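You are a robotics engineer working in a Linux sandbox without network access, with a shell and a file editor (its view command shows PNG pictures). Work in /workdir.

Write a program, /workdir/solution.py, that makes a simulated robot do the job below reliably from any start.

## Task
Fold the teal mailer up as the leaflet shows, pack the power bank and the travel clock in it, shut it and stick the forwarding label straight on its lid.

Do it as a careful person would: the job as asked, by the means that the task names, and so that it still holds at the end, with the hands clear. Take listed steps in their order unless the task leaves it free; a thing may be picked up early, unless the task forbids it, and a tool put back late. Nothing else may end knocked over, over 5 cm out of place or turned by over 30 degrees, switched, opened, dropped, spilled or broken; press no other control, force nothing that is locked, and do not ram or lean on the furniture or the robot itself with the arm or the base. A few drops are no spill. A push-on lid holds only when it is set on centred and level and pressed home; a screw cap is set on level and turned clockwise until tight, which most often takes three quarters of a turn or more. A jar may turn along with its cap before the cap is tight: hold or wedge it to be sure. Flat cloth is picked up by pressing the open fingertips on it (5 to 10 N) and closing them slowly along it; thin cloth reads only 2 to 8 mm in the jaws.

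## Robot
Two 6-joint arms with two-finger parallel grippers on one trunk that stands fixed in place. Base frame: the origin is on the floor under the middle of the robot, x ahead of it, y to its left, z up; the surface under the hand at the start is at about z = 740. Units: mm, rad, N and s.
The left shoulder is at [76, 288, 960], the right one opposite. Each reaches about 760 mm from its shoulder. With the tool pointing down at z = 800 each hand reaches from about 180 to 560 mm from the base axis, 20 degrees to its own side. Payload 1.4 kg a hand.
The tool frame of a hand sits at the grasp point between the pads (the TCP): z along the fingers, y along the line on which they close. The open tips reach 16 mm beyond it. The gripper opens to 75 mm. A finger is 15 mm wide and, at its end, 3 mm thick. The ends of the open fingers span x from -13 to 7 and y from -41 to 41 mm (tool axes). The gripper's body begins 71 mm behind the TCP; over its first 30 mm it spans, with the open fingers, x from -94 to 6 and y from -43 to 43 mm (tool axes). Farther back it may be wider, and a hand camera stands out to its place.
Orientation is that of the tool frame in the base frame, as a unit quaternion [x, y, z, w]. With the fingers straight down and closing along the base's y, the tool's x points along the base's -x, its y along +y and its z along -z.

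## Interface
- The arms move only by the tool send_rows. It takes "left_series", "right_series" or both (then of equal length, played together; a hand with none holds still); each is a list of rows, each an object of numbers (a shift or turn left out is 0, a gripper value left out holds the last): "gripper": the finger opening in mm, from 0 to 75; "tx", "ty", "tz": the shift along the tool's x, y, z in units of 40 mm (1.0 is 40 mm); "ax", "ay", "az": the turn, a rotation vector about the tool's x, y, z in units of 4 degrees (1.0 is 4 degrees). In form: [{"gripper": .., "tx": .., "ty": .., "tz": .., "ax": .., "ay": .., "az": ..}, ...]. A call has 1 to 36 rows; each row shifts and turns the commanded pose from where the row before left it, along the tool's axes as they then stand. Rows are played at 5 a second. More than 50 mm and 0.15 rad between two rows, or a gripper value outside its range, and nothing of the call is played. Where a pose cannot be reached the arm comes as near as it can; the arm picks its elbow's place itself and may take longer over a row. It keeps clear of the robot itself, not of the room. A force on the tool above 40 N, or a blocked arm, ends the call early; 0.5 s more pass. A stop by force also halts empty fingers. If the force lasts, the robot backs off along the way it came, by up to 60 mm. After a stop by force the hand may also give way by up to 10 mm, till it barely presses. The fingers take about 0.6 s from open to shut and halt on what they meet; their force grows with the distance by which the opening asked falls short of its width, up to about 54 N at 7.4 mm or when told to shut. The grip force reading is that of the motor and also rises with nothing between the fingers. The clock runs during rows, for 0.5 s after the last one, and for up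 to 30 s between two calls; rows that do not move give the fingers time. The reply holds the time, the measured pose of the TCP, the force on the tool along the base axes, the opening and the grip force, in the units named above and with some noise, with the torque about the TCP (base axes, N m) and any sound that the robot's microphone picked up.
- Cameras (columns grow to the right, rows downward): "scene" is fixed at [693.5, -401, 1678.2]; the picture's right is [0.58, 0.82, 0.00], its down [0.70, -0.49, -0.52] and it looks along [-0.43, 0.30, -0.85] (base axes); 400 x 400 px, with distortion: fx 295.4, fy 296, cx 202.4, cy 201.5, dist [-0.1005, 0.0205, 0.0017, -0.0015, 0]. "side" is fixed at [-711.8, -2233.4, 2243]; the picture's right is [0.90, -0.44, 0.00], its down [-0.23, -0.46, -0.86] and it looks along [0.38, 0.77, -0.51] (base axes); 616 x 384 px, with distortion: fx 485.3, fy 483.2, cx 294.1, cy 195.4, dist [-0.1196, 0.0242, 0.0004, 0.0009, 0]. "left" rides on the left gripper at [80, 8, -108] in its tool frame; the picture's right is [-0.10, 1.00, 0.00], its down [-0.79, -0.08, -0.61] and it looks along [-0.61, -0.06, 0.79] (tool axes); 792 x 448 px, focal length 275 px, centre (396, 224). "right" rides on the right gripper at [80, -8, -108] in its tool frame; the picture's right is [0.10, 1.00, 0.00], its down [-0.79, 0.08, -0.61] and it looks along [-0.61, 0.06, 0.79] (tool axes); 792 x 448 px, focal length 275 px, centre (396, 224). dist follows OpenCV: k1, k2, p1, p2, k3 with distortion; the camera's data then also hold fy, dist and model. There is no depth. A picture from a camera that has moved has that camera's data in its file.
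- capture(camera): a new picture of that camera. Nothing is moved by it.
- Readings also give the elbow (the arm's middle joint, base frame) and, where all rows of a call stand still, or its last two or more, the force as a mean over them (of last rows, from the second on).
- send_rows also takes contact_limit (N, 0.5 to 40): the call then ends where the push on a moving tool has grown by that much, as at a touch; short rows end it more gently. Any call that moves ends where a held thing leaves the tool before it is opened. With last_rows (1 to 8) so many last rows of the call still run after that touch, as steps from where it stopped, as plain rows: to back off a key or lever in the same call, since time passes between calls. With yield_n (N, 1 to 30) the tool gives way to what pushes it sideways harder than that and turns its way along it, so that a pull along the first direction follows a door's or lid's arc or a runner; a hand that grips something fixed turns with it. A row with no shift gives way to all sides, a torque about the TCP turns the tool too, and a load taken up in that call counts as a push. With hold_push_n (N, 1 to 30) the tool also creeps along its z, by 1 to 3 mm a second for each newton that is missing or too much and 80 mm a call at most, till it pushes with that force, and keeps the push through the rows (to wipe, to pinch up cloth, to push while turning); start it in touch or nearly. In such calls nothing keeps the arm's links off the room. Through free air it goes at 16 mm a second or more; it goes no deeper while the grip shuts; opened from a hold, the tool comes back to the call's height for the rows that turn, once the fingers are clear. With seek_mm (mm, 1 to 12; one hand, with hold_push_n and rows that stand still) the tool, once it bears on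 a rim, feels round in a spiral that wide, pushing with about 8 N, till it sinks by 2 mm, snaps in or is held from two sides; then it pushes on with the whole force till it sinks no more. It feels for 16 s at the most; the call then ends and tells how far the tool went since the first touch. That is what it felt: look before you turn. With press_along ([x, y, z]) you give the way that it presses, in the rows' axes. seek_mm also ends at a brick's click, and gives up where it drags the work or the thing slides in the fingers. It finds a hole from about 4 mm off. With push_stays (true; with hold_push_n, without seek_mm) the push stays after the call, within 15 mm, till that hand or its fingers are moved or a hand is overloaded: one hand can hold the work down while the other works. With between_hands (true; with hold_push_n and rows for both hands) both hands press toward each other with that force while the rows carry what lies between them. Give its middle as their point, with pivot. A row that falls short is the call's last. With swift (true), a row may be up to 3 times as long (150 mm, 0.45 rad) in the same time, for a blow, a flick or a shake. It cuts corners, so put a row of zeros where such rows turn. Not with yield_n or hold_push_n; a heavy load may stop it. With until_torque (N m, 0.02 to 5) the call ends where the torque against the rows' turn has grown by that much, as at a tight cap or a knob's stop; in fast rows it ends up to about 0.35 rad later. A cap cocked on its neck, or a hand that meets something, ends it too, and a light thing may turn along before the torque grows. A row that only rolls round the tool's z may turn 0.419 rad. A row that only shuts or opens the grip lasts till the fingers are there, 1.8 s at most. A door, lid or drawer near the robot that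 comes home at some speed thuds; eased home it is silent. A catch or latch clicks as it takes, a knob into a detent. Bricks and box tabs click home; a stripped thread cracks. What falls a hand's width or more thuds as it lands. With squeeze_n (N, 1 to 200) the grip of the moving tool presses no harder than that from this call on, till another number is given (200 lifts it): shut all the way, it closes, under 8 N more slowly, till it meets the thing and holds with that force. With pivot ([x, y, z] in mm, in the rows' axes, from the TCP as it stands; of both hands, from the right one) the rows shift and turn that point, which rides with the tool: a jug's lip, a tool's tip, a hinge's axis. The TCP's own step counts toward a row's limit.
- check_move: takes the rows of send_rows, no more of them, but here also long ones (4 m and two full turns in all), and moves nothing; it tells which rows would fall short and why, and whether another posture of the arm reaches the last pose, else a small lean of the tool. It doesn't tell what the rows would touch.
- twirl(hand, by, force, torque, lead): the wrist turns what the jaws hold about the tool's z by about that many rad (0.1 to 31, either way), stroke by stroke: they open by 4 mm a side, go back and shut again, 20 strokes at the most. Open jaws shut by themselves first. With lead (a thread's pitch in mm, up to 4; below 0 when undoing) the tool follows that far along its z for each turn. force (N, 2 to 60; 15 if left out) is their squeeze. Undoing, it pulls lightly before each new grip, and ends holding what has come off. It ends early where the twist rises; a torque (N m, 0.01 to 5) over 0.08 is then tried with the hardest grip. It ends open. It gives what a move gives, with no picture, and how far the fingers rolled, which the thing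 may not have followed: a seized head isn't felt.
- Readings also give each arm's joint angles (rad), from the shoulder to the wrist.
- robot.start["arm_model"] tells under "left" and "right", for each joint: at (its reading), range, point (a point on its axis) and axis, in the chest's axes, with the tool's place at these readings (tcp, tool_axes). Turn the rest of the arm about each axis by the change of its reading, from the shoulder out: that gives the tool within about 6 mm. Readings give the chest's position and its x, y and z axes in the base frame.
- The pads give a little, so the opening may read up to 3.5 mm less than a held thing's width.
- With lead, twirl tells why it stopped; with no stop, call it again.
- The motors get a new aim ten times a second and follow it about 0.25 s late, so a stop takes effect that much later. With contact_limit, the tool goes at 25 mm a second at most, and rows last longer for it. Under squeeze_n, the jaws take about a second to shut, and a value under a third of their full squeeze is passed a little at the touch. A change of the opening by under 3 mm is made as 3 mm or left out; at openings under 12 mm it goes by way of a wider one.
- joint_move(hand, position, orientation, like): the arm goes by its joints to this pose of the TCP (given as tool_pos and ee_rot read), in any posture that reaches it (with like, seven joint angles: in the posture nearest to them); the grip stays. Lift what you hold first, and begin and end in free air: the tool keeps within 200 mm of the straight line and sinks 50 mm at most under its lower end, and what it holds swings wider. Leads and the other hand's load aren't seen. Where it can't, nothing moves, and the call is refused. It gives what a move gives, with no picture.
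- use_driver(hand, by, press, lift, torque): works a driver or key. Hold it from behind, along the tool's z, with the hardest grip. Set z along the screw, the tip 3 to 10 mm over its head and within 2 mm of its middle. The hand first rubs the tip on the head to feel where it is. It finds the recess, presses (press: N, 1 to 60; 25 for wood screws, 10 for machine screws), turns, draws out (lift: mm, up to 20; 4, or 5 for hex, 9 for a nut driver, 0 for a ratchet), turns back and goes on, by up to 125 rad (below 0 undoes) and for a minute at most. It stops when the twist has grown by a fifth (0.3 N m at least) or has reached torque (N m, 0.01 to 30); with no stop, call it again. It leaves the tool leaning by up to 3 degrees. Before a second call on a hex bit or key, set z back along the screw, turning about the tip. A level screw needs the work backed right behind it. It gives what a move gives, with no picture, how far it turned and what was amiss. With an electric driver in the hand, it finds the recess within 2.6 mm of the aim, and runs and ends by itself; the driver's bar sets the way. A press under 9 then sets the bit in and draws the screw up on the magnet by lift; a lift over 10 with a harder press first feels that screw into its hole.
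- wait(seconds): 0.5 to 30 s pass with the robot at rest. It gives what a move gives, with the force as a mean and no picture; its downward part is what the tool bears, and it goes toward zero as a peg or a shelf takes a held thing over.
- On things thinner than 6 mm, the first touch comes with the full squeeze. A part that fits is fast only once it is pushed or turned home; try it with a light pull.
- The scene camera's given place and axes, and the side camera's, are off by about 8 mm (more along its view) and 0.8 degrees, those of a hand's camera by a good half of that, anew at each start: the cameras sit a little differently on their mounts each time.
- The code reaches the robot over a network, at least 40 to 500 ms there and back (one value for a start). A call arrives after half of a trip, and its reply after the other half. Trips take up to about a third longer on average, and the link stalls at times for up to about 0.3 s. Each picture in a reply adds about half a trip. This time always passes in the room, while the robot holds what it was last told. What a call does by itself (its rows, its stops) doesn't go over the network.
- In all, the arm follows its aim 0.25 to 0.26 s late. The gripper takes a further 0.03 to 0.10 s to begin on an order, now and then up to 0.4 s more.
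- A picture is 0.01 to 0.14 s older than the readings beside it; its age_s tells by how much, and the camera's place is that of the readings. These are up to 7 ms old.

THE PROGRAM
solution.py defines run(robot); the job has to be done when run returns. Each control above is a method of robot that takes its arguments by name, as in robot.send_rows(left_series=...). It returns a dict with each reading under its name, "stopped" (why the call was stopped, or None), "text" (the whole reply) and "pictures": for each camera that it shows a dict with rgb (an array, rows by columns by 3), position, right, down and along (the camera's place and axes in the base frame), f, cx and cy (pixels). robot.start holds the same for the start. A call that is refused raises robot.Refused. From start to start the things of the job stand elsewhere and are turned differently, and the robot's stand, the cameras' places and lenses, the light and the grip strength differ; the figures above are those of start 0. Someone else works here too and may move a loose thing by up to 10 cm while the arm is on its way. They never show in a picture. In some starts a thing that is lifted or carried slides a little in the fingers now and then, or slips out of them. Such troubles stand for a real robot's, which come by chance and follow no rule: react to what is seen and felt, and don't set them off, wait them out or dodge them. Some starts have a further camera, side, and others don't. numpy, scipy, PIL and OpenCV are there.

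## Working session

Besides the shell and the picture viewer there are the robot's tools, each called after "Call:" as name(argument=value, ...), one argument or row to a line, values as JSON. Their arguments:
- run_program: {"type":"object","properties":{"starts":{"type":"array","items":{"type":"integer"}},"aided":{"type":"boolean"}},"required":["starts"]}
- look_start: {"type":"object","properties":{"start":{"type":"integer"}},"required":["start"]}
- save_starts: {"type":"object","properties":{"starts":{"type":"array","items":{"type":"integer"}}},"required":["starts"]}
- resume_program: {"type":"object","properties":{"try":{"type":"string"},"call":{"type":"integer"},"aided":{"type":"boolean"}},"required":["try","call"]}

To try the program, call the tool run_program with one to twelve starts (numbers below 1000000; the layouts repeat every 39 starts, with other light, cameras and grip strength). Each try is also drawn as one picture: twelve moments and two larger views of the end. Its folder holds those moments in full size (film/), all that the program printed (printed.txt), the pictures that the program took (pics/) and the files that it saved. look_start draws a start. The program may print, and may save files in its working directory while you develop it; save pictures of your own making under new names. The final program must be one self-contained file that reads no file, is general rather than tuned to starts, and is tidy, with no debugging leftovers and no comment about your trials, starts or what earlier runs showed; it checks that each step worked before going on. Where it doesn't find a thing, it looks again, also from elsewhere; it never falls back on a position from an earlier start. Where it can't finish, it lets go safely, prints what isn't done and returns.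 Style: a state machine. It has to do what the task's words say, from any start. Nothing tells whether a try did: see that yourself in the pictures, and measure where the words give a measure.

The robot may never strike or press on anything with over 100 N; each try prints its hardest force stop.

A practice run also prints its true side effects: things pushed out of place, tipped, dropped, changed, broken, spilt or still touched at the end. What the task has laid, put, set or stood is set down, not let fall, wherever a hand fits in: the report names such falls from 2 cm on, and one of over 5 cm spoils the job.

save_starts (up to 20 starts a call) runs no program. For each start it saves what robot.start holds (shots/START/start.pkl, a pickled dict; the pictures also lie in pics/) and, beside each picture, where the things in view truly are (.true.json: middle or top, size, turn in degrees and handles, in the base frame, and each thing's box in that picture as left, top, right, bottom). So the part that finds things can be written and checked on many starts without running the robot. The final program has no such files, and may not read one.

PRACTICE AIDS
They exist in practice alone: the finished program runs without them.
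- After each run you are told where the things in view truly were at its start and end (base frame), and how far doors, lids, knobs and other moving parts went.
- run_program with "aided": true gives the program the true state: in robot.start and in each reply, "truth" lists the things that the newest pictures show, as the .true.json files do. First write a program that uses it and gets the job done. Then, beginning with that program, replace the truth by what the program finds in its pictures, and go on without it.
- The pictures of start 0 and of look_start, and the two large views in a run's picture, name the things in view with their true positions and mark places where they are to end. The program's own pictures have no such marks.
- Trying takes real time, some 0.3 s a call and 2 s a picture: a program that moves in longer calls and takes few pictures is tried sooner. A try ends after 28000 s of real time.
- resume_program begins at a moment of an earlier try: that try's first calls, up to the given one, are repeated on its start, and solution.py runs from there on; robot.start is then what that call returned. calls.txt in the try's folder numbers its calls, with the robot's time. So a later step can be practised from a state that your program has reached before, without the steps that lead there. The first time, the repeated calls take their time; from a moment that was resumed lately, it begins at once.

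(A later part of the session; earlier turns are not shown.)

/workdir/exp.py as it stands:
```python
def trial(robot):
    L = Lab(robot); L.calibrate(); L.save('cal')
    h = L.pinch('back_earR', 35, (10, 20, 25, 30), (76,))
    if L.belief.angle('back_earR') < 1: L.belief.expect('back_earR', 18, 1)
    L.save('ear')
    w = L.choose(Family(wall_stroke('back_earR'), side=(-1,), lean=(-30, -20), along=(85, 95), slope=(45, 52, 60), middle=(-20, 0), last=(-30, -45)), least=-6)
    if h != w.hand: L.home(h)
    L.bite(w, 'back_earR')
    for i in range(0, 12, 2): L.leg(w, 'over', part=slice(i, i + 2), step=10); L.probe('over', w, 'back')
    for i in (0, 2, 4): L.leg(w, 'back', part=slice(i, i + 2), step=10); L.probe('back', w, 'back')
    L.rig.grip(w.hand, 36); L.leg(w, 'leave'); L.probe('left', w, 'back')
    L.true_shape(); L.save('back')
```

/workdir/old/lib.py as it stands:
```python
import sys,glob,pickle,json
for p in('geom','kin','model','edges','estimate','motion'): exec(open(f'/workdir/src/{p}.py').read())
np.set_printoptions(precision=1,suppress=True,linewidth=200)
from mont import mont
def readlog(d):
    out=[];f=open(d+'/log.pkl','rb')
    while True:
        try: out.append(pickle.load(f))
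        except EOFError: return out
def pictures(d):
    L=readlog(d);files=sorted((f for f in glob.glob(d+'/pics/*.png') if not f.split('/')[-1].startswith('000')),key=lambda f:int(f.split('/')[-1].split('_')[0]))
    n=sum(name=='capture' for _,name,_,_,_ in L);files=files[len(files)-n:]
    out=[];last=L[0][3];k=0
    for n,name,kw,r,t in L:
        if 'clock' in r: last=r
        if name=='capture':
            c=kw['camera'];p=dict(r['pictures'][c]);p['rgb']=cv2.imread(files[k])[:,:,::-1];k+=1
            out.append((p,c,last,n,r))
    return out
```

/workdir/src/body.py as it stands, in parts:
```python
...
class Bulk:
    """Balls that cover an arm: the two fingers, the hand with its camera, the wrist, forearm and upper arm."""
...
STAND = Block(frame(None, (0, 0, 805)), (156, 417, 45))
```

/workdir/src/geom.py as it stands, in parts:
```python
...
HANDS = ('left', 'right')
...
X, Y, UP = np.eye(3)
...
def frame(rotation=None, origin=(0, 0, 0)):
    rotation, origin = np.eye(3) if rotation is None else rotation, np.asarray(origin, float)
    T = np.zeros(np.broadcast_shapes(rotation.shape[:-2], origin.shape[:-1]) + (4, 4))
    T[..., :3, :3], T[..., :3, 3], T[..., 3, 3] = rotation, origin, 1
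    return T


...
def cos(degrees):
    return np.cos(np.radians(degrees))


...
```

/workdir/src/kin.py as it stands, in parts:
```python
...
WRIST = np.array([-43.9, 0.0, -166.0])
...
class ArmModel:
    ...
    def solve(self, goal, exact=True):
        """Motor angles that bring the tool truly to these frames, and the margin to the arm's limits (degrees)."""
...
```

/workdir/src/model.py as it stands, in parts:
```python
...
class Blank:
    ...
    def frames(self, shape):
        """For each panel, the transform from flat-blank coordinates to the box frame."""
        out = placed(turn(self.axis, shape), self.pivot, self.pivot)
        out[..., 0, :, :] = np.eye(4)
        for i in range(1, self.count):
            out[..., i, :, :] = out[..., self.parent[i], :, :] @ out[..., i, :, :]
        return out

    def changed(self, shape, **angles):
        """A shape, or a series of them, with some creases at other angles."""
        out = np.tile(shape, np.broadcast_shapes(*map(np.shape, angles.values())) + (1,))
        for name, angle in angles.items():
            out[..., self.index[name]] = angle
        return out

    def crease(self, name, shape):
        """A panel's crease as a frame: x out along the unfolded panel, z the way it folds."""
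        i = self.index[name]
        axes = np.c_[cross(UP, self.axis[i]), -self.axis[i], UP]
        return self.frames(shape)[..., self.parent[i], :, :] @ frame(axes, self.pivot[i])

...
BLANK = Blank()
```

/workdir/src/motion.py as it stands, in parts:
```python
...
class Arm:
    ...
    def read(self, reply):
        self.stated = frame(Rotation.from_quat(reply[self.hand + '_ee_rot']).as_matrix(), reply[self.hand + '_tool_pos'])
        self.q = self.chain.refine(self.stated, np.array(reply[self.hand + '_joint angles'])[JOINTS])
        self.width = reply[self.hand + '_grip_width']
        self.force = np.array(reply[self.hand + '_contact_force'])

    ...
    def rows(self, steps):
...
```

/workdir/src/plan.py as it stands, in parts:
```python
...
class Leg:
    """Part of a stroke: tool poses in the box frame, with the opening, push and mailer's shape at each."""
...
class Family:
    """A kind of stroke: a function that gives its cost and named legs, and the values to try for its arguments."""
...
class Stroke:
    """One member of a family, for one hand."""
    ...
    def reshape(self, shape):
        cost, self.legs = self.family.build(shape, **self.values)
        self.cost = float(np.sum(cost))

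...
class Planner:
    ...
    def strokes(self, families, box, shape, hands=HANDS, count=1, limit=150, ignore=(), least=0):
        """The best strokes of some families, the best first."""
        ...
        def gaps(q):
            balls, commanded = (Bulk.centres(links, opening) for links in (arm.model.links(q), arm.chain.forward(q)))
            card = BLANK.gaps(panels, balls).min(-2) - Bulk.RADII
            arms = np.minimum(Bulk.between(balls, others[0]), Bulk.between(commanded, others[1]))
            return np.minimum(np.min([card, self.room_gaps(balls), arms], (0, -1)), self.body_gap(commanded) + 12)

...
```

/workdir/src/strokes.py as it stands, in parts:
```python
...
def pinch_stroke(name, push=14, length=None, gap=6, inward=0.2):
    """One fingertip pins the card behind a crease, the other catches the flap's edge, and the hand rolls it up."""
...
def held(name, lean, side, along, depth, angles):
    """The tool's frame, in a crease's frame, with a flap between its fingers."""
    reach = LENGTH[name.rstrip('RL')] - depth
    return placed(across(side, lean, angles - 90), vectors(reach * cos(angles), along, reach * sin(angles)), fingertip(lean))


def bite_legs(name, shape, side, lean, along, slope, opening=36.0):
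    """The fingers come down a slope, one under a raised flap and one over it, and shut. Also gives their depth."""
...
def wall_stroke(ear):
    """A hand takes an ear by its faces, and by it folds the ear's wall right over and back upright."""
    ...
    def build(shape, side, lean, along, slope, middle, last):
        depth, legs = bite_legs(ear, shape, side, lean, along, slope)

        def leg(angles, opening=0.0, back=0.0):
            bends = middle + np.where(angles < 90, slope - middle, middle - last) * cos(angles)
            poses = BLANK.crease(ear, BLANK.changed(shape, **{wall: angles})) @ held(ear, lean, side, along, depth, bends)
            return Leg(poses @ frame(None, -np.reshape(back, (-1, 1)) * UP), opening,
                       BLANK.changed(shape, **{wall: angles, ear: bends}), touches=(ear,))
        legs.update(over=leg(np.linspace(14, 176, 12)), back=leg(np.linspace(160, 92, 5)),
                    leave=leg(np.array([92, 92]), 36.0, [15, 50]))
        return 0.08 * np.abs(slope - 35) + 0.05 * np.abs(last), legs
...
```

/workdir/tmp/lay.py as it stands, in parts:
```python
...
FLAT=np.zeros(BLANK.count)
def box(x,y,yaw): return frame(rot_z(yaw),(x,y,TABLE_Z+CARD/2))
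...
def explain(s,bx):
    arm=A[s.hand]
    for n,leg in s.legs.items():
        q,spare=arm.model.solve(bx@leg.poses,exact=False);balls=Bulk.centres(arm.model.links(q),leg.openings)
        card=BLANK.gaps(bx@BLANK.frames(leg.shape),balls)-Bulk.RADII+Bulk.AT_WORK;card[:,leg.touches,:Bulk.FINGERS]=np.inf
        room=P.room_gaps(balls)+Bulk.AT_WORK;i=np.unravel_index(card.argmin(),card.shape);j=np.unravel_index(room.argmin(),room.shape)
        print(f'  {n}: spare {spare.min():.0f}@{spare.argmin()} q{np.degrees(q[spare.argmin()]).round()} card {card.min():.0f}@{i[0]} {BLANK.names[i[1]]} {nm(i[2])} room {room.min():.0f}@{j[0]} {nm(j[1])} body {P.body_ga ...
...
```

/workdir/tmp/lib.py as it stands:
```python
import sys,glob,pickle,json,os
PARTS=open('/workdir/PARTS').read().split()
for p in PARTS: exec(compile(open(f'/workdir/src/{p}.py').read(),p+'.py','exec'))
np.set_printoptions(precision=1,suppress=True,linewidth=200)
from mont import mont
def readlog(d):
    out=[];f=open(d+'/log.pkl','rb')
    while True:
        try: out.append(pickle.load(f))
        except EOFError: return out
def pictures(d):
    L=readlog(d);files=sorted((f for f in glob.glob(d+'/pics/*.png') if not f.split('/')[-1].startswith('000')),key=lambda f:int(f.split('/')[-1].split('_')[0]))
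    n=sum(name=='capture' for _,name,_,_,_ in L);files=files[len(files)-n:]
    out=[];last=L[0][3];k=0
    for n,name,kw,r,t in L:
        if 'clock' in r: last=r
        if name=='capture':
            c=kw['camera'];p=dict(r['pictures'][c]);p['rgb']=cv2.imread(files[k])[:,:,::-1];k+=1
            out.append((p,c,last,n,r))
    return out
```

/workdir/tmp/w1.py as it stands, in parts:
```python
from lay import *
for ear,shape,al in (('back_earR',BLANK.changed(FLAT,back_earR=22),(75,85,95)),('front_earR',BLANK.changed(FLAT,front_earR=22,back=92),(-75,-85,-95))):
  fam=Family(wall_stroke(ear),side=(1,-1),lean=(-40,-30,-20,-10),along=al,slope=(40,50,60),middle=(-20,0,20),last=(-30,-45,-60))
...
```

View /workdir/tmp/b.png

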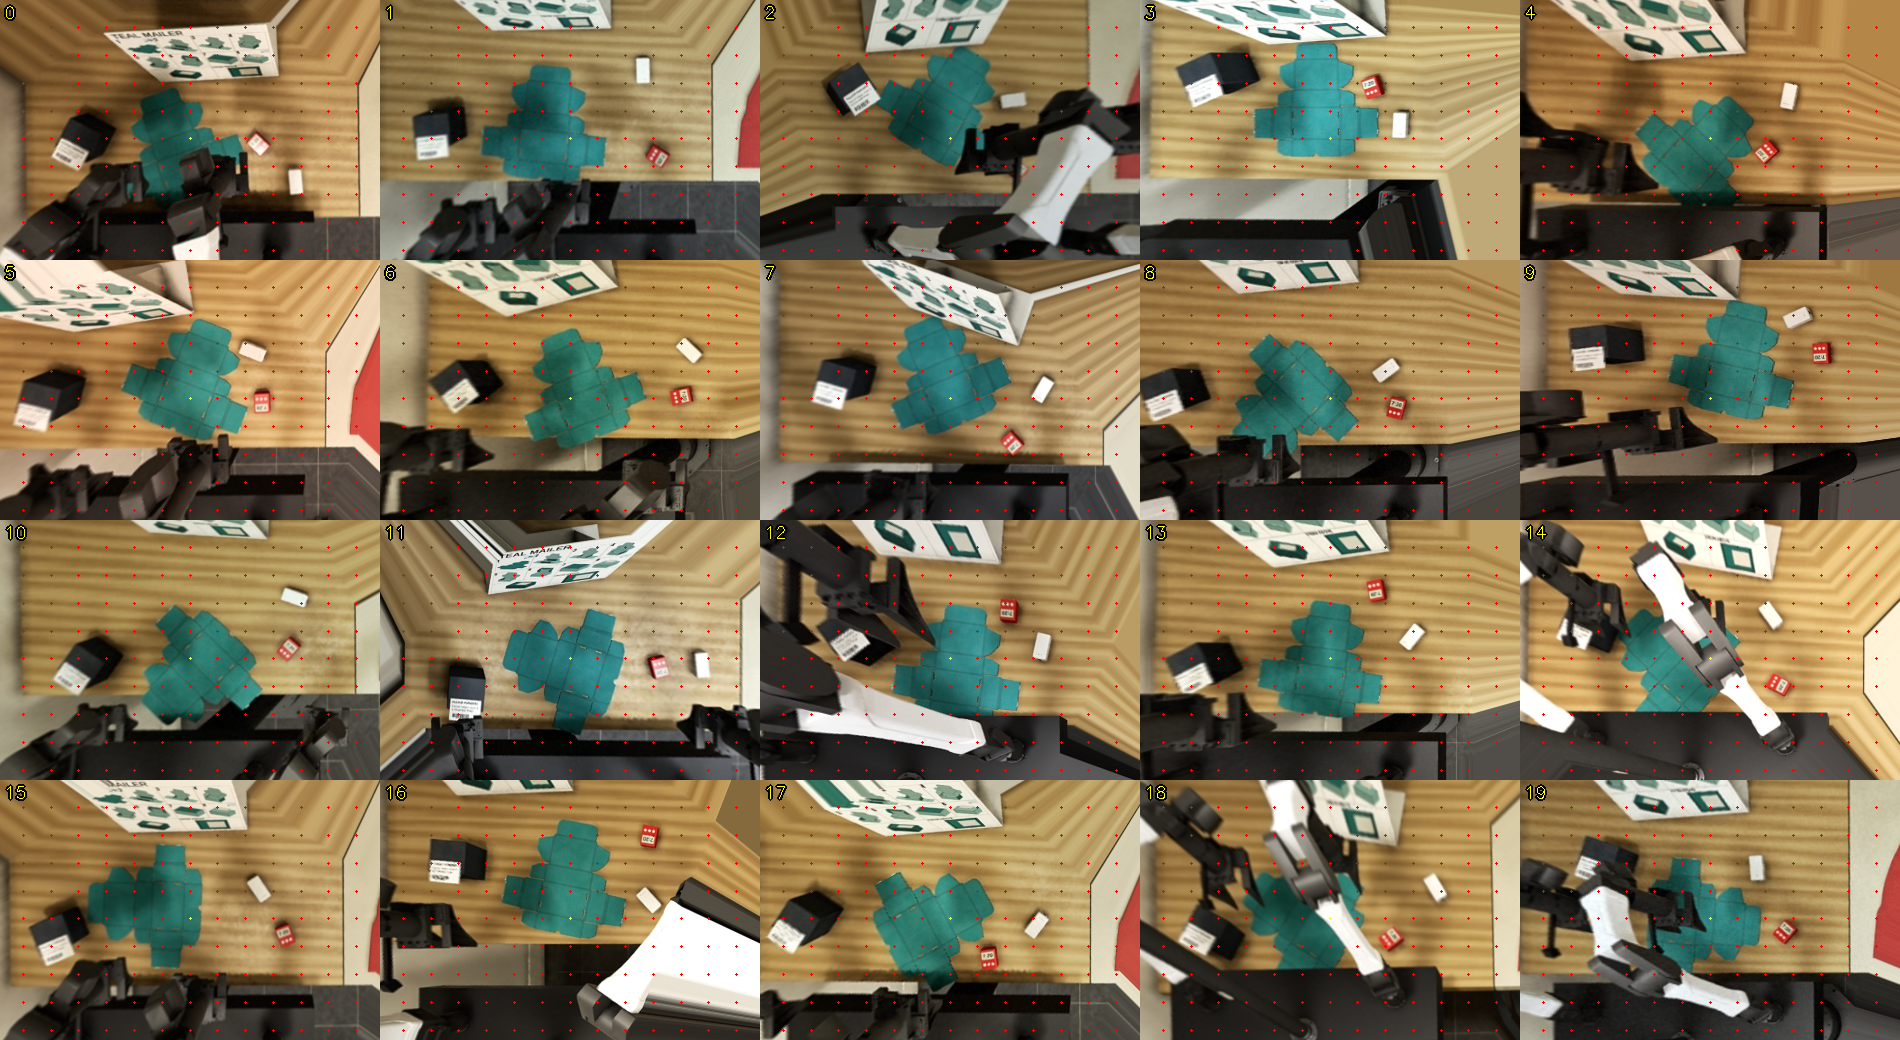

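View /workdir/tmp/a.png

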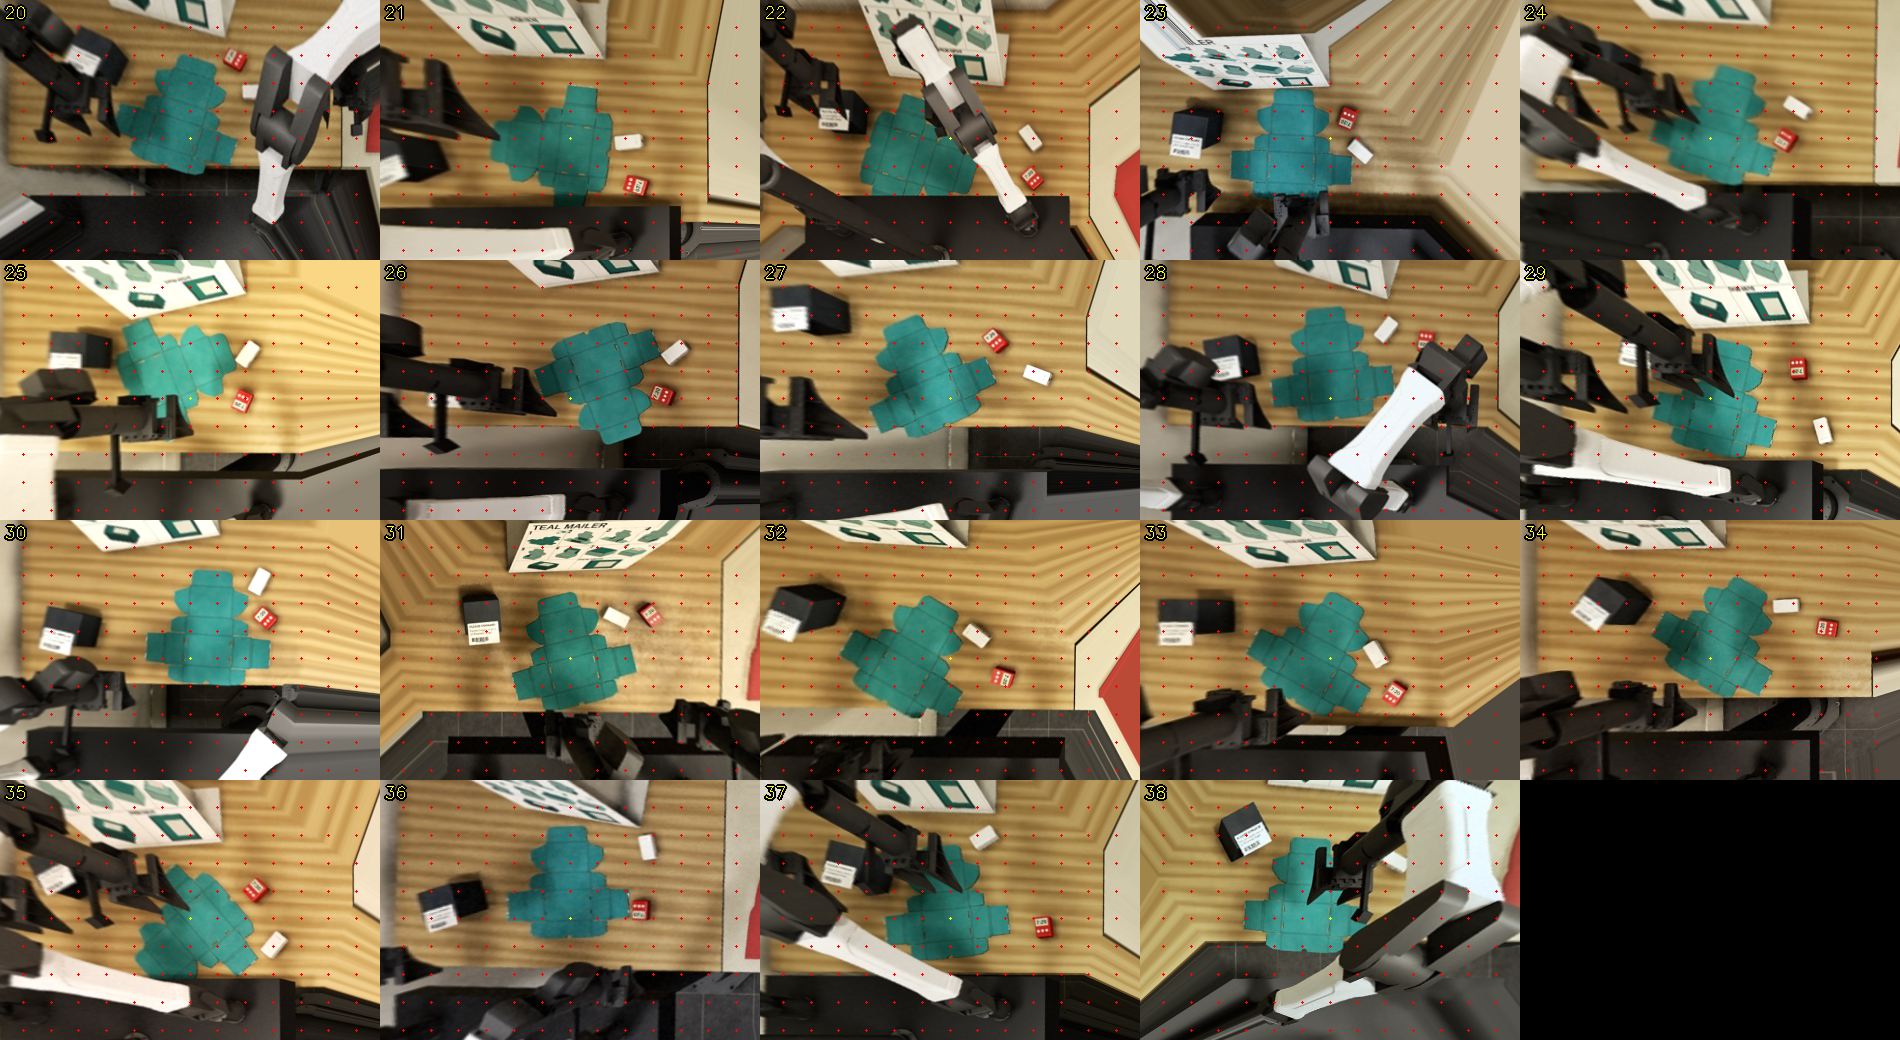

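```bash
cd /workdir && python3 - <<'E'
import re
p='src/strokes.py';s=open(p).read()
s=s.replace("legs.update(over=leg(np.linspace(14, 176, 12)), back=leg(np.linspace(160, 92, 5)),\n                    leave=leg(np.array([92, 92]), 36.0, [15, 50]))","legs.update(over=leg(np.linspace(14, 156, 10)), back=leg(np.linspace(140, 86, 4)),\n                    leave=leg(np.array([86, 86]), 36.0, [15, 50]))")
s=s.replace("np.where(angles < 90, slope - middle, middle - last) * cos(angles)","np.where(angles < 90, slope - middle, 1.1 * (middle - last)) * cos(angles)")
open(p,'w').write(s)
E
cd tmp && cat > maps.py <<'E'
from lay import *
NH=len(Bulk.HAND)
def hand_balls(poses,openings):
    local=Bulk.HAND[:,:3]+np.asarray(openings,float)[...,None,None]*Bulk.SPREAD
    return local@np.swapaxes(poses[...,:3,:3],-1,-2)+poses[...,None,:3,3]
def local_margin(s,lift=0):
    m=99
    for leg in s.legs.values():
        b=hand_balls(leg.poses,leg.openings)
        card=BLANK.gaps(BLANK.frames(leg.shape),b)-Bulk.RADII[:NH];card[:,leg.touches,:Bulk.FINGERS]=np.inf
        m=min(m,(np.minimum(card.min(1),b[...,2]+1.4+lift-Bulk.RADII[:NH])+Bulk.AT_WORK[:NH]).min())
    return m
XS=np.arange(280,561,40);YS=np.arange(200,-201,-50)
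def maps(fam,shape,hands,yaws,least=0,lift=0,xs=XS,ys=YS,tops=3):
    cost,poses=fam.poses(shape)
    lm=np.array([local_margin(Stroke(fam,r,'left',shape),lift) for r in range(len(cost))])
    ok=np.flatnonzero(lm>least);print(len(ok),'of',len(cost),'clear; best',lm.max().round())
    if not len(ok): return
    out=np.full((len(hands),len(yaws),len(xs),len(ys)),-99.);arg=np.zeros(out.shape,int)
    big=np.r_[36:NH]
    for a,h in enumerate(hands):
      for k,yaw in enumerate(yaws):
        for i,x in enumerate(xs):
            for j,y in enumerate(ys):
                T=frame(None,(0,0,lift))@box(x,y,yaw)@poses[ok]
                sp=np.minimum(A[h].model.solve(T,exact=False)[1].min(1),lm[ok]+4)
                g=np.flatnonzero(sp>-3)
                if not len(g): continue
                pts=np.r_[Bulk.HAND[big,:3],[WRIST]];rad=np.r_[Bulk.RADII[big],50]
                b=pts@np.swapaxes(T[g][...,:3,:3],-1,-2)+T[g][...,None,:3,3]
                sc=np.minimum(sp[g],(STAND.gaps(b)-rad).min((1,2))-12)
                out[a,k,i,j]=sc.max();arg[a,k,i,j]=ok[g[sc.argmax()]]
    for a,h in enumerate(hands):
        ks=[k for k in range(len(yaws)) if out[a,k].max()>3]
        print(h,'  '.join(f'yaw {yaws[k]}'.ljust(len(ys)) for k in ks))
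        if not ks: continue
        for i in range(len(xs))[::-1]:
            print(f'{xs[i]:4d} ','  '.join(''.join('.' if v<0 else str(min(9,int(v/3))) for v in out[a,k,i]) for k in ks))
        for f in np.argsort(-out[a].ravel())[:tops]:
            k,i,j=np.unravel_index(f,out[a].shape);print('    ',xs[i],ys[j],yaws[k],round(out[a,k,i,j]),dict(zip(fam.names,fam.rows[arg[a,k,i,j]].astype(int).tolist())))
    return out
E
cat > w3.py <<'E'
from maps import *
yaws=list(range(-180,180,30))
for ear in ('back_earR','front_earR'):
    s=-1 if ear[0]=='b' else 1
    fam=Family(wall_stroke(ear),side=(1,-1),lean=(-45,-30,-15,15,30,45),along=(-s*90,-s*100),slope=(45,60),middle=(-20,0,20),last=(-15,-30))
    print(ear);t=time.time();maps(fam,BLANK.changed(FLAT,**{ear:20}),HANDS,yaws);print(time.time()-t)
E
python3 w3.py
```

```text
back_earR
46 of 288 clear; best 18.0
left yaw -180   yaw 90     yaw 120    yaw 150  
 560  331......  .........  ..1333333  3333331..
 520  331......  .........  0.2333333  333333...
 480  .........  .......0.  .........  .........
 440  .........  .......11  .........  .........
 400  .........  .........  .........  .........
 360  .........  .........  .........  .........
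 320  .........  .........  .........  .........
 280  .........  .........  .........  .........
     560 -100 120 10 {'side': -1, 'lean': -30, 'along': 100, 'slope': 60, 'middle': 20, 'last': -15}
     560 0 120 10 {'side': -1, 'lean': -30, 'along': 100, 'slope': 60, 'middle': 20, 'last': -15}
     560 -200 120 10 {'side': -1, 'lean': -30, 'along': 100, 'slope': 60, 'middle': 20, 'last': -15}
right yaw -180   yaw -150   yaw -120   yaw -90  
 560  ..1233333  333333333  .........  .........
 520  ..0133333  333333333  .........  .........
 480  .........  333333332  011110...  .........
 440  .........  11111111.  1233332..  .........
 400  .........  .........  33333211.  .........
 360  .........  .........  .........  .........
 320  .........  .........  .........  .........
 280  .........  .........  .........  .1231....
     520 -50 -180 10 {'side': -1, 'lean': -30, 'along': 100, 'slope': 60, 'middle': 20, 'last': -15}
     520 -100 -180 10 {'side': -1, 'lean': -30, 'along': 100, 'slope': 60, 'middle': 20, 'last': -15}
     520 -150 -180 10 {'side': -1, 'lean': -30, 'along': 100, 'slope': 60, 'middle': 20, 'last': -15}
8.095466375350952
front_earR
46 of 288 clear; best 18.0
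left yaw -180   yaw 90     yaw 120    yaw 150  
 560  4455431..  .........  .........  355555555
 520  4444420..  .........  .........  555555555
 480  .........  .........  ...012210  235555555
 440  .........  .........  ..2333333  .11111111
 400  .........  .........  .11235554  .........
 360  .........  .........  .........  .........
 320  .........  .........  .........  .........
 280  .........  ....1331.  .........  .........
     560 100 -180 15 {'side': 1, 'lean': -30, 'along': -100, 'slope': 60, 'middle': 0, 'last': -15}
     560 50 -180 15 {'side': 1, 'lean': -30, 'along': -100, 'slope': 60, 'middle': -20, 'last': -15}
     400 -50 120 15 {'side': 1, 'lean': -30, 'along': -100, 'slope': 60, 'middle': -20, 'last': -30}
right yaw -180   yaw -150   yaw -120   yaw -90  
 560  ......135  ..3355544  55555420.  .........
 520  ......344  ...444444  3333332.0  .........
 480  .........  .........  .........  .0.......
 440  .........  .........  .........  21.......
 400  .........  .........  .........  .........
 360  .........  .........  .........  .........
 320  .........  .........  .........  .........
 280  .........  .........  .........  .........
     560 -200 -180 15 {'side': 1, 'lean': -30, 'along': -100, 'slope': 60, 'middle': -20, 'last': -30}
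     560 -100 -150 15 {'side': 1, 'lean': -30, 'along': -100, 'slope': 60, 'middle': -20, 'last': -15}
     560 0 -150 15 {'side': 1, 'lean': -30, 'along': -100, 'slope': 60, 'middle': -20, 'last': -15}
7.978407382965088
```

```bash
cd /workdir/tmp && cat > w4.py <<'E'
from maps import *
ear='front_earR';shape=BLANK.changed(FLAT,**{ear:20})
fam=Family(wall_stroke(ear),side=(1,-1),lean=(-45,-30,-15,15,30,45),along=(-90,-100),slope=(45,60),middle=(-20,0,20),last=(-15,-30))
for v in ((1,-30,-100,60,0,-30),(1,-45,-100,60,0,-15),(-1,30,-100,60,0,-30),(-1,45,-100,60,0,-15),(-1,45,-100,60,20,-15)):
    r=np.flatnonzero((fam.rows==v).all(1))[0];s=Stroke(fam,r,'right',shape);print(v,local_margin(s))
    bx=box(410,0,-105);explain(s,bx)
    leg=s.legs['over'];q,sp=A['right'].model.solve(bx@leg.poses,exact=False);print(np.c_[np.degrees(q),sp][::3].round())
E
python3 w4.py
```

```text
(1, -30, -100, 60, 0, -30) 11.421034656191345
  near: spare 7@0 q[  64.   11.  168.  -34.  114. -100.] card 24@1 front_earR tip room -24@1 cyl body -36
  in: spare 14@0 q[ 65.  31. 161. -46. 114. -99.] card 38@0 front tip room -18@0 cyl body -30
  shut: spare 15@0 q[ 66.  24. 160. -37. 115. -99.] card 49@0 front tip room -12@0 cyl body -24
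  over: spare 17@0 q[  55.   12.  158.  -22.   97. -100.] card 45@9 outerR tip room 9@0 palm body -3
  back: spare 20@3 q[ 16.  20. 155. -35.  41. -47.] card 48@2 front tip room 18@3 cam body 68
  leave: spare 19@0 q[ 13.  17. 156. -29.  39. -50.] card 60@0 outerR tip room 26@0 cam body 83
[[  55.   12.  158.  -22.   97. -100.   17.]
 [  21.   14.  150.  -13.   46.  -85.   25.]
 [  14.   22.  149.  -29.   41.  -23.   26.]
 [   9.   41.  115.   20.   37.   -2.   29.]]
(1, -45, -100, 60, 0, -15) -11.981862178478965
  near: spare 12@0 q[ 74.  26. 163. -40. 134. -91.] card 24@1 front_earR tip room -31@1 cyl body -43
  in: spare 20@0 q[ 74.  42. 155. -47. 134. -91.] card 36@0 front tip room -31@0 cyl body -43
  shut: spare 21@0 q[ 74.  35. 154. -40. 134. -91.] card 46@0 front tip room -31@0 cyl body -43
  over: spare 19@0 q[ 66.  21. 156. -27. 118. -91.] card 24@9 innerR palm room -2@0 cyl body -14
  back: spare 27@0 q[ 11.  46. 103.  42.  35. -36.] card 43@0 outerR tip room 46@0 tip body 94
  leave: spare 27@1 q[ 17.   1. 148.   3.  53. -54.] card 63@0 front tip room 64@0 tip body 90
[[ 66.  21. 156. -27. 118. -91.  19.]
 [ 32.   9. 150. -11.  67. -75.  25.]
 [ 17.  23. 132.   6.  47. -37.  39.]
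 [  9.  62.  83.  64.  31. -40.  23.]]
(-1, 30, -100, 60, 0, -30) -2.201751347911152
  near: spare 8@1 q[ 39.  15. 167. -42.  98.  59.] card 23@1 front_earR tip room -21@1 cam body -33
  in: spare 13@0 q[ 43.  17. 162. -39. 101.  62.] card 38@0 front tip room -21@0 cam body -33
  shut: spare 16@0 q[ 44.  11. 159. -30. 102.  63.] card 49@0 front tip room -21@0 cam body -33
  over: spare -59@9 q[  9.  32. 138.   6.  37. 177.] card -1@5 innerR fin room -1@5 palm body 1
  back: spare -55@0 q[ 10.  30. 149. -17.  39. 173.] card -1@3 innerR fin room -2@2 palm body 44
  leave: spare 4@0 q[  2.  40. 153. -37.  34. 114.] card 14@0 innerR fin room 6@0 fin body 67
[[ 34.  10. 151. -15.  86.  62.  24.]
 [  8.  33. 140.  -8.  41.  77.  33.]
 [  8.  42. 157. -50.  38. 150. -32.]
 [  9.  32. 138.   6.  37. 177. -59.]]
(-1, 45, -100, 60, 0, -15) 16.274250309750528
  near: spare 4@1 q[ 53.  24. 171. -58. 121.  68.] card 24@1 front_earR tip room -21@0 cam body -33
  in: spare 10@0 q[ 56.  24. 165. -51. 123.  70.] card 37@0 front tip room -21@0 cam body -33
  shut: spare 12@0 q[ 57.  17. 163. -41. 124.  71.] card 48@0 front tip room -21@0 cam body -33
  over: spare -16@8 q[  5.  43. 122.  34.  37. 134.] card 19@9 innerR palm room -19@0 cam body -31
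  back: spare -16@0 q[  5.  43. 122.  33.  37. 134.] card 27@2 innerR fin room 21@0 palm body 84
  leave: spare 3@0 q[  8.  24. 153. -17.  49. 115.] card 43@0 innerR fin room 38@0 fin body 79
[[ 45.   9. 158. -24. 106.  71.  17.]
 [ 14.  22. 147. -11.  58.  87.  28.]
 [  8.  30. 144.  -4.  45. 130. -12.]
 [  4.  54. 107.  55.  34. 132. -14.]]
(-1, 45, -100, 60, 20, -15) 10.381967366942193
  near: spare 4@1 q[ 53.  24. 171. -58. 121.  68.] card 24@1 front_earR tip room -21@0 cam body -33
  in: spare 10@0 q[ 56.  24. 165. -51. 123.  70.] card 37@0 front tip room -21@0 cam body -33
  shut: spare 12@0 q[ 57.  17. 163. -41. 124.  71.] card 48@0 front tip room -21@0 cam body -33
  over: spare -14@9 q[  4.  54. 107.  55.  34. 132.] card 16@6 innerR fin room -19@0 cam body -31
  back: spare -11@0 q[  4.  46. 119.  37.  36. 129.] card 17@2 innerR fin room 11@1 palm body 110
  leave: spare 31@0 q[  6.  32. 130.  17.  46.  87.] card 42@0 innerR fin room 41@0 fin body 130
[[ 45.   9. 157. -23. 106.  71.  18.]
 [ 15.  23. 136.   6.  60.  76.  39.]
 [  5.  39. 128.  18.  40. 108.  10.]
 [  4.  54. 107.  55.  34. 132. -14.]]
```

```bash
cd /workdir/tmp && cat > w5.py <<'E'
from maps import *
yaws=list(range(-135,-44,15))
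XS2=np.arange(360,521,20)
ear='front_earR';shape=BLANK.changed(FLAT,back=83,**{ear:18})
fam=Family(wall_stroke(ear),side=(1,-1),lean=(-40,-30,-20,-10,20,30,40),along=(-85,-100),slope=(55,65),middle=(-20,0,20),last=(-15,-30))
maps(fam,shape,['right'],yaws,xs=XS2,tops=6)
fam=Family(pinch_stroke(ear,14,None,5,.15),side=(1,-1),lean=(-10,0,10,20,30),roll=(35,),along=(-72,-80,-90))
maps(fam,BLANK.changed(FLAT,back=83),HANDS,yaws,xs=XS2,least=-3)
ear='back_earR';shape=BLANK.changed(FLAT,front=83,**{ear:18})
fam=Family(wall_stroke(ear),side=(1,-1),lean=(-40,-30,-20,-10,20,30,40),along=(85,100),slope=(55,65),middle=(-20,0,20),last=(-15,-30))
maps(fam,shape,['right'],yaws,xs=XS2,tops=6)
E
python3 w5.py
```

```text
26 of 336 clear; best 17.0
right yaw -135   yaw -120   yaw -105   yaw -90  
 520  012222222  333333300  3331..0..  .........
 500  .........  1111111.0  33320.0..  .........
 480  .........  ........1  11110.01.  .........
 460  .........  .........  ......11.  0...0..0.
 440  .........  .........  .........  1...10.0.
 420  .........  .........  .........  .........
 400  .........  .........  .........  .........
 380  .........  .........  .........  .........
 360  .........  .........  .........  .........
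     520 200 -105 10 {'side': 1, 'lean': -30, 'along': -100, 'slope': 65, 'middle': 0, 'last': -15}
     500 200 -105 10 {'side': 1, 'lean': -30, 'along': -100, 'slope': 65, 'middle': 0, 'last': -15}
     500 100 -105 10 {'side': 1, 'lean': -30, 'along': -100, 'slope': 65, 'middle': 0, 'last': -15}
     520 150 -105 10 {'side': 1, 'lean': -30, 'along': -100, 'slope': 65, 'middle': 0, 'last': -15}
     500 150 -105 10 {'side': 1, 'lean': -30, 'along': -100, 'slope': 65, 'middle': 0, 'last': -15}
     520 0 -120 10 {'side': 1, 'lean': -30, 'along': -100, 'slope': 65, 'middle': 0, 'last': -15}
28 of 30 clear; best 12.0
left yaw -135   yaw -120   yaw -105   yaw -90    yaw -75    yaw -60    yaw -45  
 520  55555555.  5555555..  555555...  55553....  5551.....  54.......  1........
 500  555555551  55555551.  5555550..  55555....  5553.....  550......  3........
 480  555555553  55555552.  5555551..  55555....  5555.....  552......  50.......
 460  555555554  55555554.  5555552..  555551...  5555.....  554......  53.......
 440  555555555  55555553.  5555553..  555552...  55551....  5550.....  55.......
 420  555555542  5555553..  5555550..  555553...  55552....  5551.....  551......
 400  55555540.  5555540..  555552...  555551...  55553....  5553.....  553......
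 380  5555552..  555553...  555551...  555552...  55555....  5555.....  5550.....
 360  555554...  555552...  555540...  555542...  55555....  5555.....  5552.....
     480 200 -45 16 {'side': 1, 'lean': -10, 'roll': 35, 'along': -72}
     460 50 -135 16 {'side': -1, 'lean': -10, 'roll': 35, 'along': -90}
     460 100 -135 16 {'side': -1, 'lean': -10, 'roll': 35, 'along': -80}
right yaw -135   yaw -120   yaw -105   yaw -90    yaw -75    yaw -60    yaw -45  
 520  .......25  .....1555  ....55555  ...555555  .05555555  055555555  155555555
 500  .......35  .....2555  ....55555  ..1555555  .25555555  155555555  455555555
 480  ......045  .....3555  ...155555  ..2555555  .35555555  355555555  555555555
 460  ......155  .....3555  ...155555  ..4555555  .55555555  555555555  555555555
 440  ......255  .....4555  ...255555  ..5555555  .55555555  555555555  555555555
 420  .....0355  ....04555  ...155555  ..5555555  .55555555  555555555  555555555
 400  .....1355  ....13555  ...135555  ..2555555  055555555  555555555  555555555
 380  ....03455  ....03555  ...025555  ...455555  .24555555  555555555  555555555
 360  ....14555  ....14555  ....24555  ...255555  ..3555555  455555555  555555555
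     460 -200 -45 16 {'side': -1, 'lean': -10, 'roll': 35, 'along': -80}
     460 -150 -45 16 {'side': -1, 'lean': -10, 'roll': 35, 'along': -90}
     400 -50 -45 16 {'side': -1, 'lean': -10, 'roll': 35, 'along': -72}
32 of 336 clear; best 18.0
right yaw -135   yaw -120   yaw -105 
 520  33333321.  .........  .........
 500  334444321  .........  .........
 480  444444431  ...00....  .........
 460  444444322  .111111..  .........
 440  444443111  13333310.  .........
 420  111111100  33344321.  .........
 400  .........  34443111.  ....0....
 380  .........  11111100.  ..1111...
 360  .........  .........  .123310..
     440 100 -135 12 {'side': -1, 'lean': -30, 'along': 100, 'slope': 65, 'middle': -20, 'last': -30}
     440 50 -135 12 {'side': -1, 'lean': -30, 'along': 100, 'slope': 65, 'middle': -20, 'last': -30}
     460 100 -135 12 {'side': -1, 'lean': -30, 'along': 100, 'slope': 65, 'middle': -20, 'last': -30}
     440 0 -135 12 {'side': -1, 'lean': -30, 'along': 100, 'slope': 65, 'middle': -20, 'last': -30}
     460 200 -135 12 {'side': -1, 'lean': -30, 'along': 100, 'slope': 65, 'middle': -20, 'last': -30}
     460 150 -135 12 {'side': -1, 'lean': -30, 'along': 100, 'slope': 65, 'middle': -20, 'last': -30}
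```

```bash
cd /workdir/tmp && cat > w5.py <<'E'
from maps import *
yaws=list(range(-150,-74,15))
XS2=np.arange(340,521,20)
for ear,other in (('front_earR',{'back':83}),('front_earR',{}),('back_earR',{}),('back_earR',{'front':83})):
    s=-1 if ear[0]=='b' else 1
    shape=BLANK.changed(FLAT,**other,**{ear:62})
    fam=Family(wall_stroke(ear),side=(1,-1),lean=(-40,-33,-26,26,33,40),along=(-s*88,-s*100),slope=(75,90),middle=(-20,0,20),last=(-15,-30))
    print(ear,other);maps(fam,shape,['right'],yaws,xs=XS2,tops=3)
E
python3 w5.py
```

```text
front_earR {'back': 83}
30 of 288 clear; best 10.0
right yaw -150   yaw -135   yaw -120   yaw -105   yaw -90    yaw -75  
 520  ....22200  ..2222222  0222222..  2221.....  .........  .........
 500  ...0220..  ..2222222  1222222..  22220.00.  .........  .........
 480  ....00...  ..2221012  2222222.0  22220.01.  .........  .........
 460  .........  ..2210.02  222222201  22221.020  0...00...  .........
 440  .........  ...10...0  .111111..  22222....  0...01.01  .........
 420  .........  .........  .........  .........  10.......  .........
 400  .........  .........  .........  .........  .........  ......1..
 380  .........  .........  .........  .........  .........  .........
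 360  .........  .........  .........  .........  .........  .........
 340  .........  .........  .........  .........  .........  .........
     520 150 -105 8 {'side': 1, 'lean': -26, 'along': -100, 'slope': 75, 'middle': 0, 'last': -15}
     520 100 -105 8 {'side': 1, 'lean': -26, 'along': -100, 'slope': 75, 'middle': 0, 'last': -15}
     460 200 -105 8 {'side': 1, 'lean': -26, 'along': -100, 'slope': 75, 'middle': 0, 'last': -15}
front_earR {}
82 of 288 clear; best 25.0
right yaw -150   yaw -135   yaw -120   yaw -105   yaw -90    yaw -75  
 520  ....47677  ..3977776  07997641.  44320....  .........  .........
 500  ...056677  ..3877776  18888642.  65431.00.  .........  .........
 480  ....56556  ..4577775  256665310  55431.01.  .........  .........
 460  ...045444  ..3455553  334444301  44432.020  0...00...  .........
 440  .....1111  ...222222  .111111..  33322....  10..01.01  .........
 420  .........  .........  .........  .........  10.......  .........
 400  .........  .........  .........  .........  .........  ......1..
 380  .........  .........  .........  .........  .........  .........
 360  .........  .........  .........  .........  .........  .........
 340  .........  .........  .........  .........  .........  .........
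     520 100 -120 29 {'side': 1, 'lean': -33, 'along': -100, 'slope': 75, 'middle': 0, 'last': -30}
     520 50 -135 29 {'side': 1, 'lean': -33, 'along': -100, 'slope': 75, 'middle': 0, 'last': -30}
     520 50 -120 28 {'side': 1, 'lean': -33, 'along': -100, 'slope': 75, 'middle': 0, 'last': -30}
back_earR {}
34 of 288 clear; best 15.0
right yaw -150   yaw -135   yaw -120   yaw -105 
 520  222222222  .........  .........  .........
 500  222222222  ..01221..  .........  .........
 480  222222222  .1222222.  .........  .........
 460  222222220  122222221  .........  .........
 440  00000000.  222222211  ....00...  .........
 420  .........  2222220.0  ..02221..  .........
 400  .........  .........  .1222210.  .........
 380  .........  .........  02222100.  .........
 360  .........  .........  .........  ...0110..
 340  .........  .........  .........  ..1221...
     460 50 -150 8 {'side': -1, 'lean': -26, 'along': 100, 'slope': 75, 'middle': 0, 'last': -30}
     460 200 -150 8 {'side': -1, 'lean': -26, 'along': 100, 'slope': 75, 'middle': 0, 'last': -30}
     480 200 -150 8 {'side': -1, 'lean': -26, 'along': 100, 'slope': 75, 'middle': 0, 'last': -30}
back_earR {'front': 83}
34 of 288 clear; best 15.0
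right yaw -150   yaw -135   yaw -120   yaw -105 
 520  222222222  .........  .........  .........
 500  222222222  ..01221..  .........  .........
 480  222222222  .1222222.  .........  .........
 460  222222220  122222221  .........  .........
 440  00000000.  222222211  ....00...  .........
 420  .........  2222220.0  ..02221..  .........
 400  .........  .........  .1222210.  .........
 380  .........  .........  02222100.  .........
 360  .........  .........  .........  ...0110..
 340  .........  .........  .........  ..1221...
     460 50 -150 8 {'side': -1, 'lean': -26, 'along': 100, 'slope': 75, 'middle': 0, 'last': -30}
     460 200 -150 8 {'side': -1, 'lean': -26, 'along': 100, 'slope': 75, 'middle': 0, 'last': -30}
     480 200 -150 8 {'side': -1, 'lean': -26, 'along': 100, 'slope': 75, 'middle': 0, 'last': -30}
```

```bash
cd /workdir && cat >> src/strokes.py <<'E'


def flap_stroke(name, end=154):
    """A hand takes a raised flap by its faces, folds it right over and brings it back upright."""
    def build(shape, side, lean, along, slope):
        depth, legs = bite_legs(name, shape, side, lean, along, slope)

        def leg(angles, opening=0.0, back=0.0):
            poses = BLANK.crease(name, shape) @ held(name, lean, side, along, depth, angles)
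            return Leg(poses @ frame(None, -np.reshape(back, (-1, 1)) * UP), opening,
                       BLANK.changed(shape, **{name: angles}), touches=(name,))
        legs.update(over=leg(np.linspace(70, end, 6)), back=leg(np.linspace(end - 16, 86, 4)),
                    leave=leg(np.array([86, 86]), 36.0, [15, 50]))
        return 0.08 * np.abs(slope - 35) + 0.05 * np.abs(lean), legs
    return build
E
cd tmp && cat > w5.py <<'E'
from maps import *
yaws=list(range(-180,180,30))
XS2=np.arange(280,521,40)
shape=BLANK.changed(FLAT,front=25)
fam=Family(flap_stroke('front'),side=(1,-1),lean=(-15,0,15,30,40),along=(-55,0,55),slope=(50,65))
maps(fam,shape,['right'],yaws,xs=XS2,tops=3)
E
python3 w5.py
```

```text
60 of 60 clear; best 12.0
right yaw -180   yaw -150   yaw -120   yaw -30    yaw 0      yaw 30     yaw 60     yaw 150  
 520  ......344  ..0344444  .........  .........  .....0344  ..3444444  .........  .........
 480  .....1345  ..3345554  1333330..  .........  .....2344  .03445555  ..0232...  .........
 440  .....0455  ..2345554  33344331.  .........  .....2345  .13445555  13333420.  .........
 400  .....0455  ..0345555  223444332  ........1  .....3345  .03445555  033344431  ........0
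 360  .....1455  ...344555  .00000000  ........2  .....3345  ..2445555  .13344554  ........2
 320  .....0455  .....0352  .........  .........  .....2345  ..0344555  ....00000  ........3
 280  ......455  ......111  .........  .........  ......225  .....1155  .........  ........2
     400 -200 -180 16 {'side': 1, 'lean': 0, 'along': 55, 'slope': 65}
     360 -100 -150 16 {'side': 1, 'lean': 0, 'along': 0, 'slope': 65}
     400 -100 30 16 {'side': -1, 'lean': 0, 'along': -55, 'slope': 65}
```

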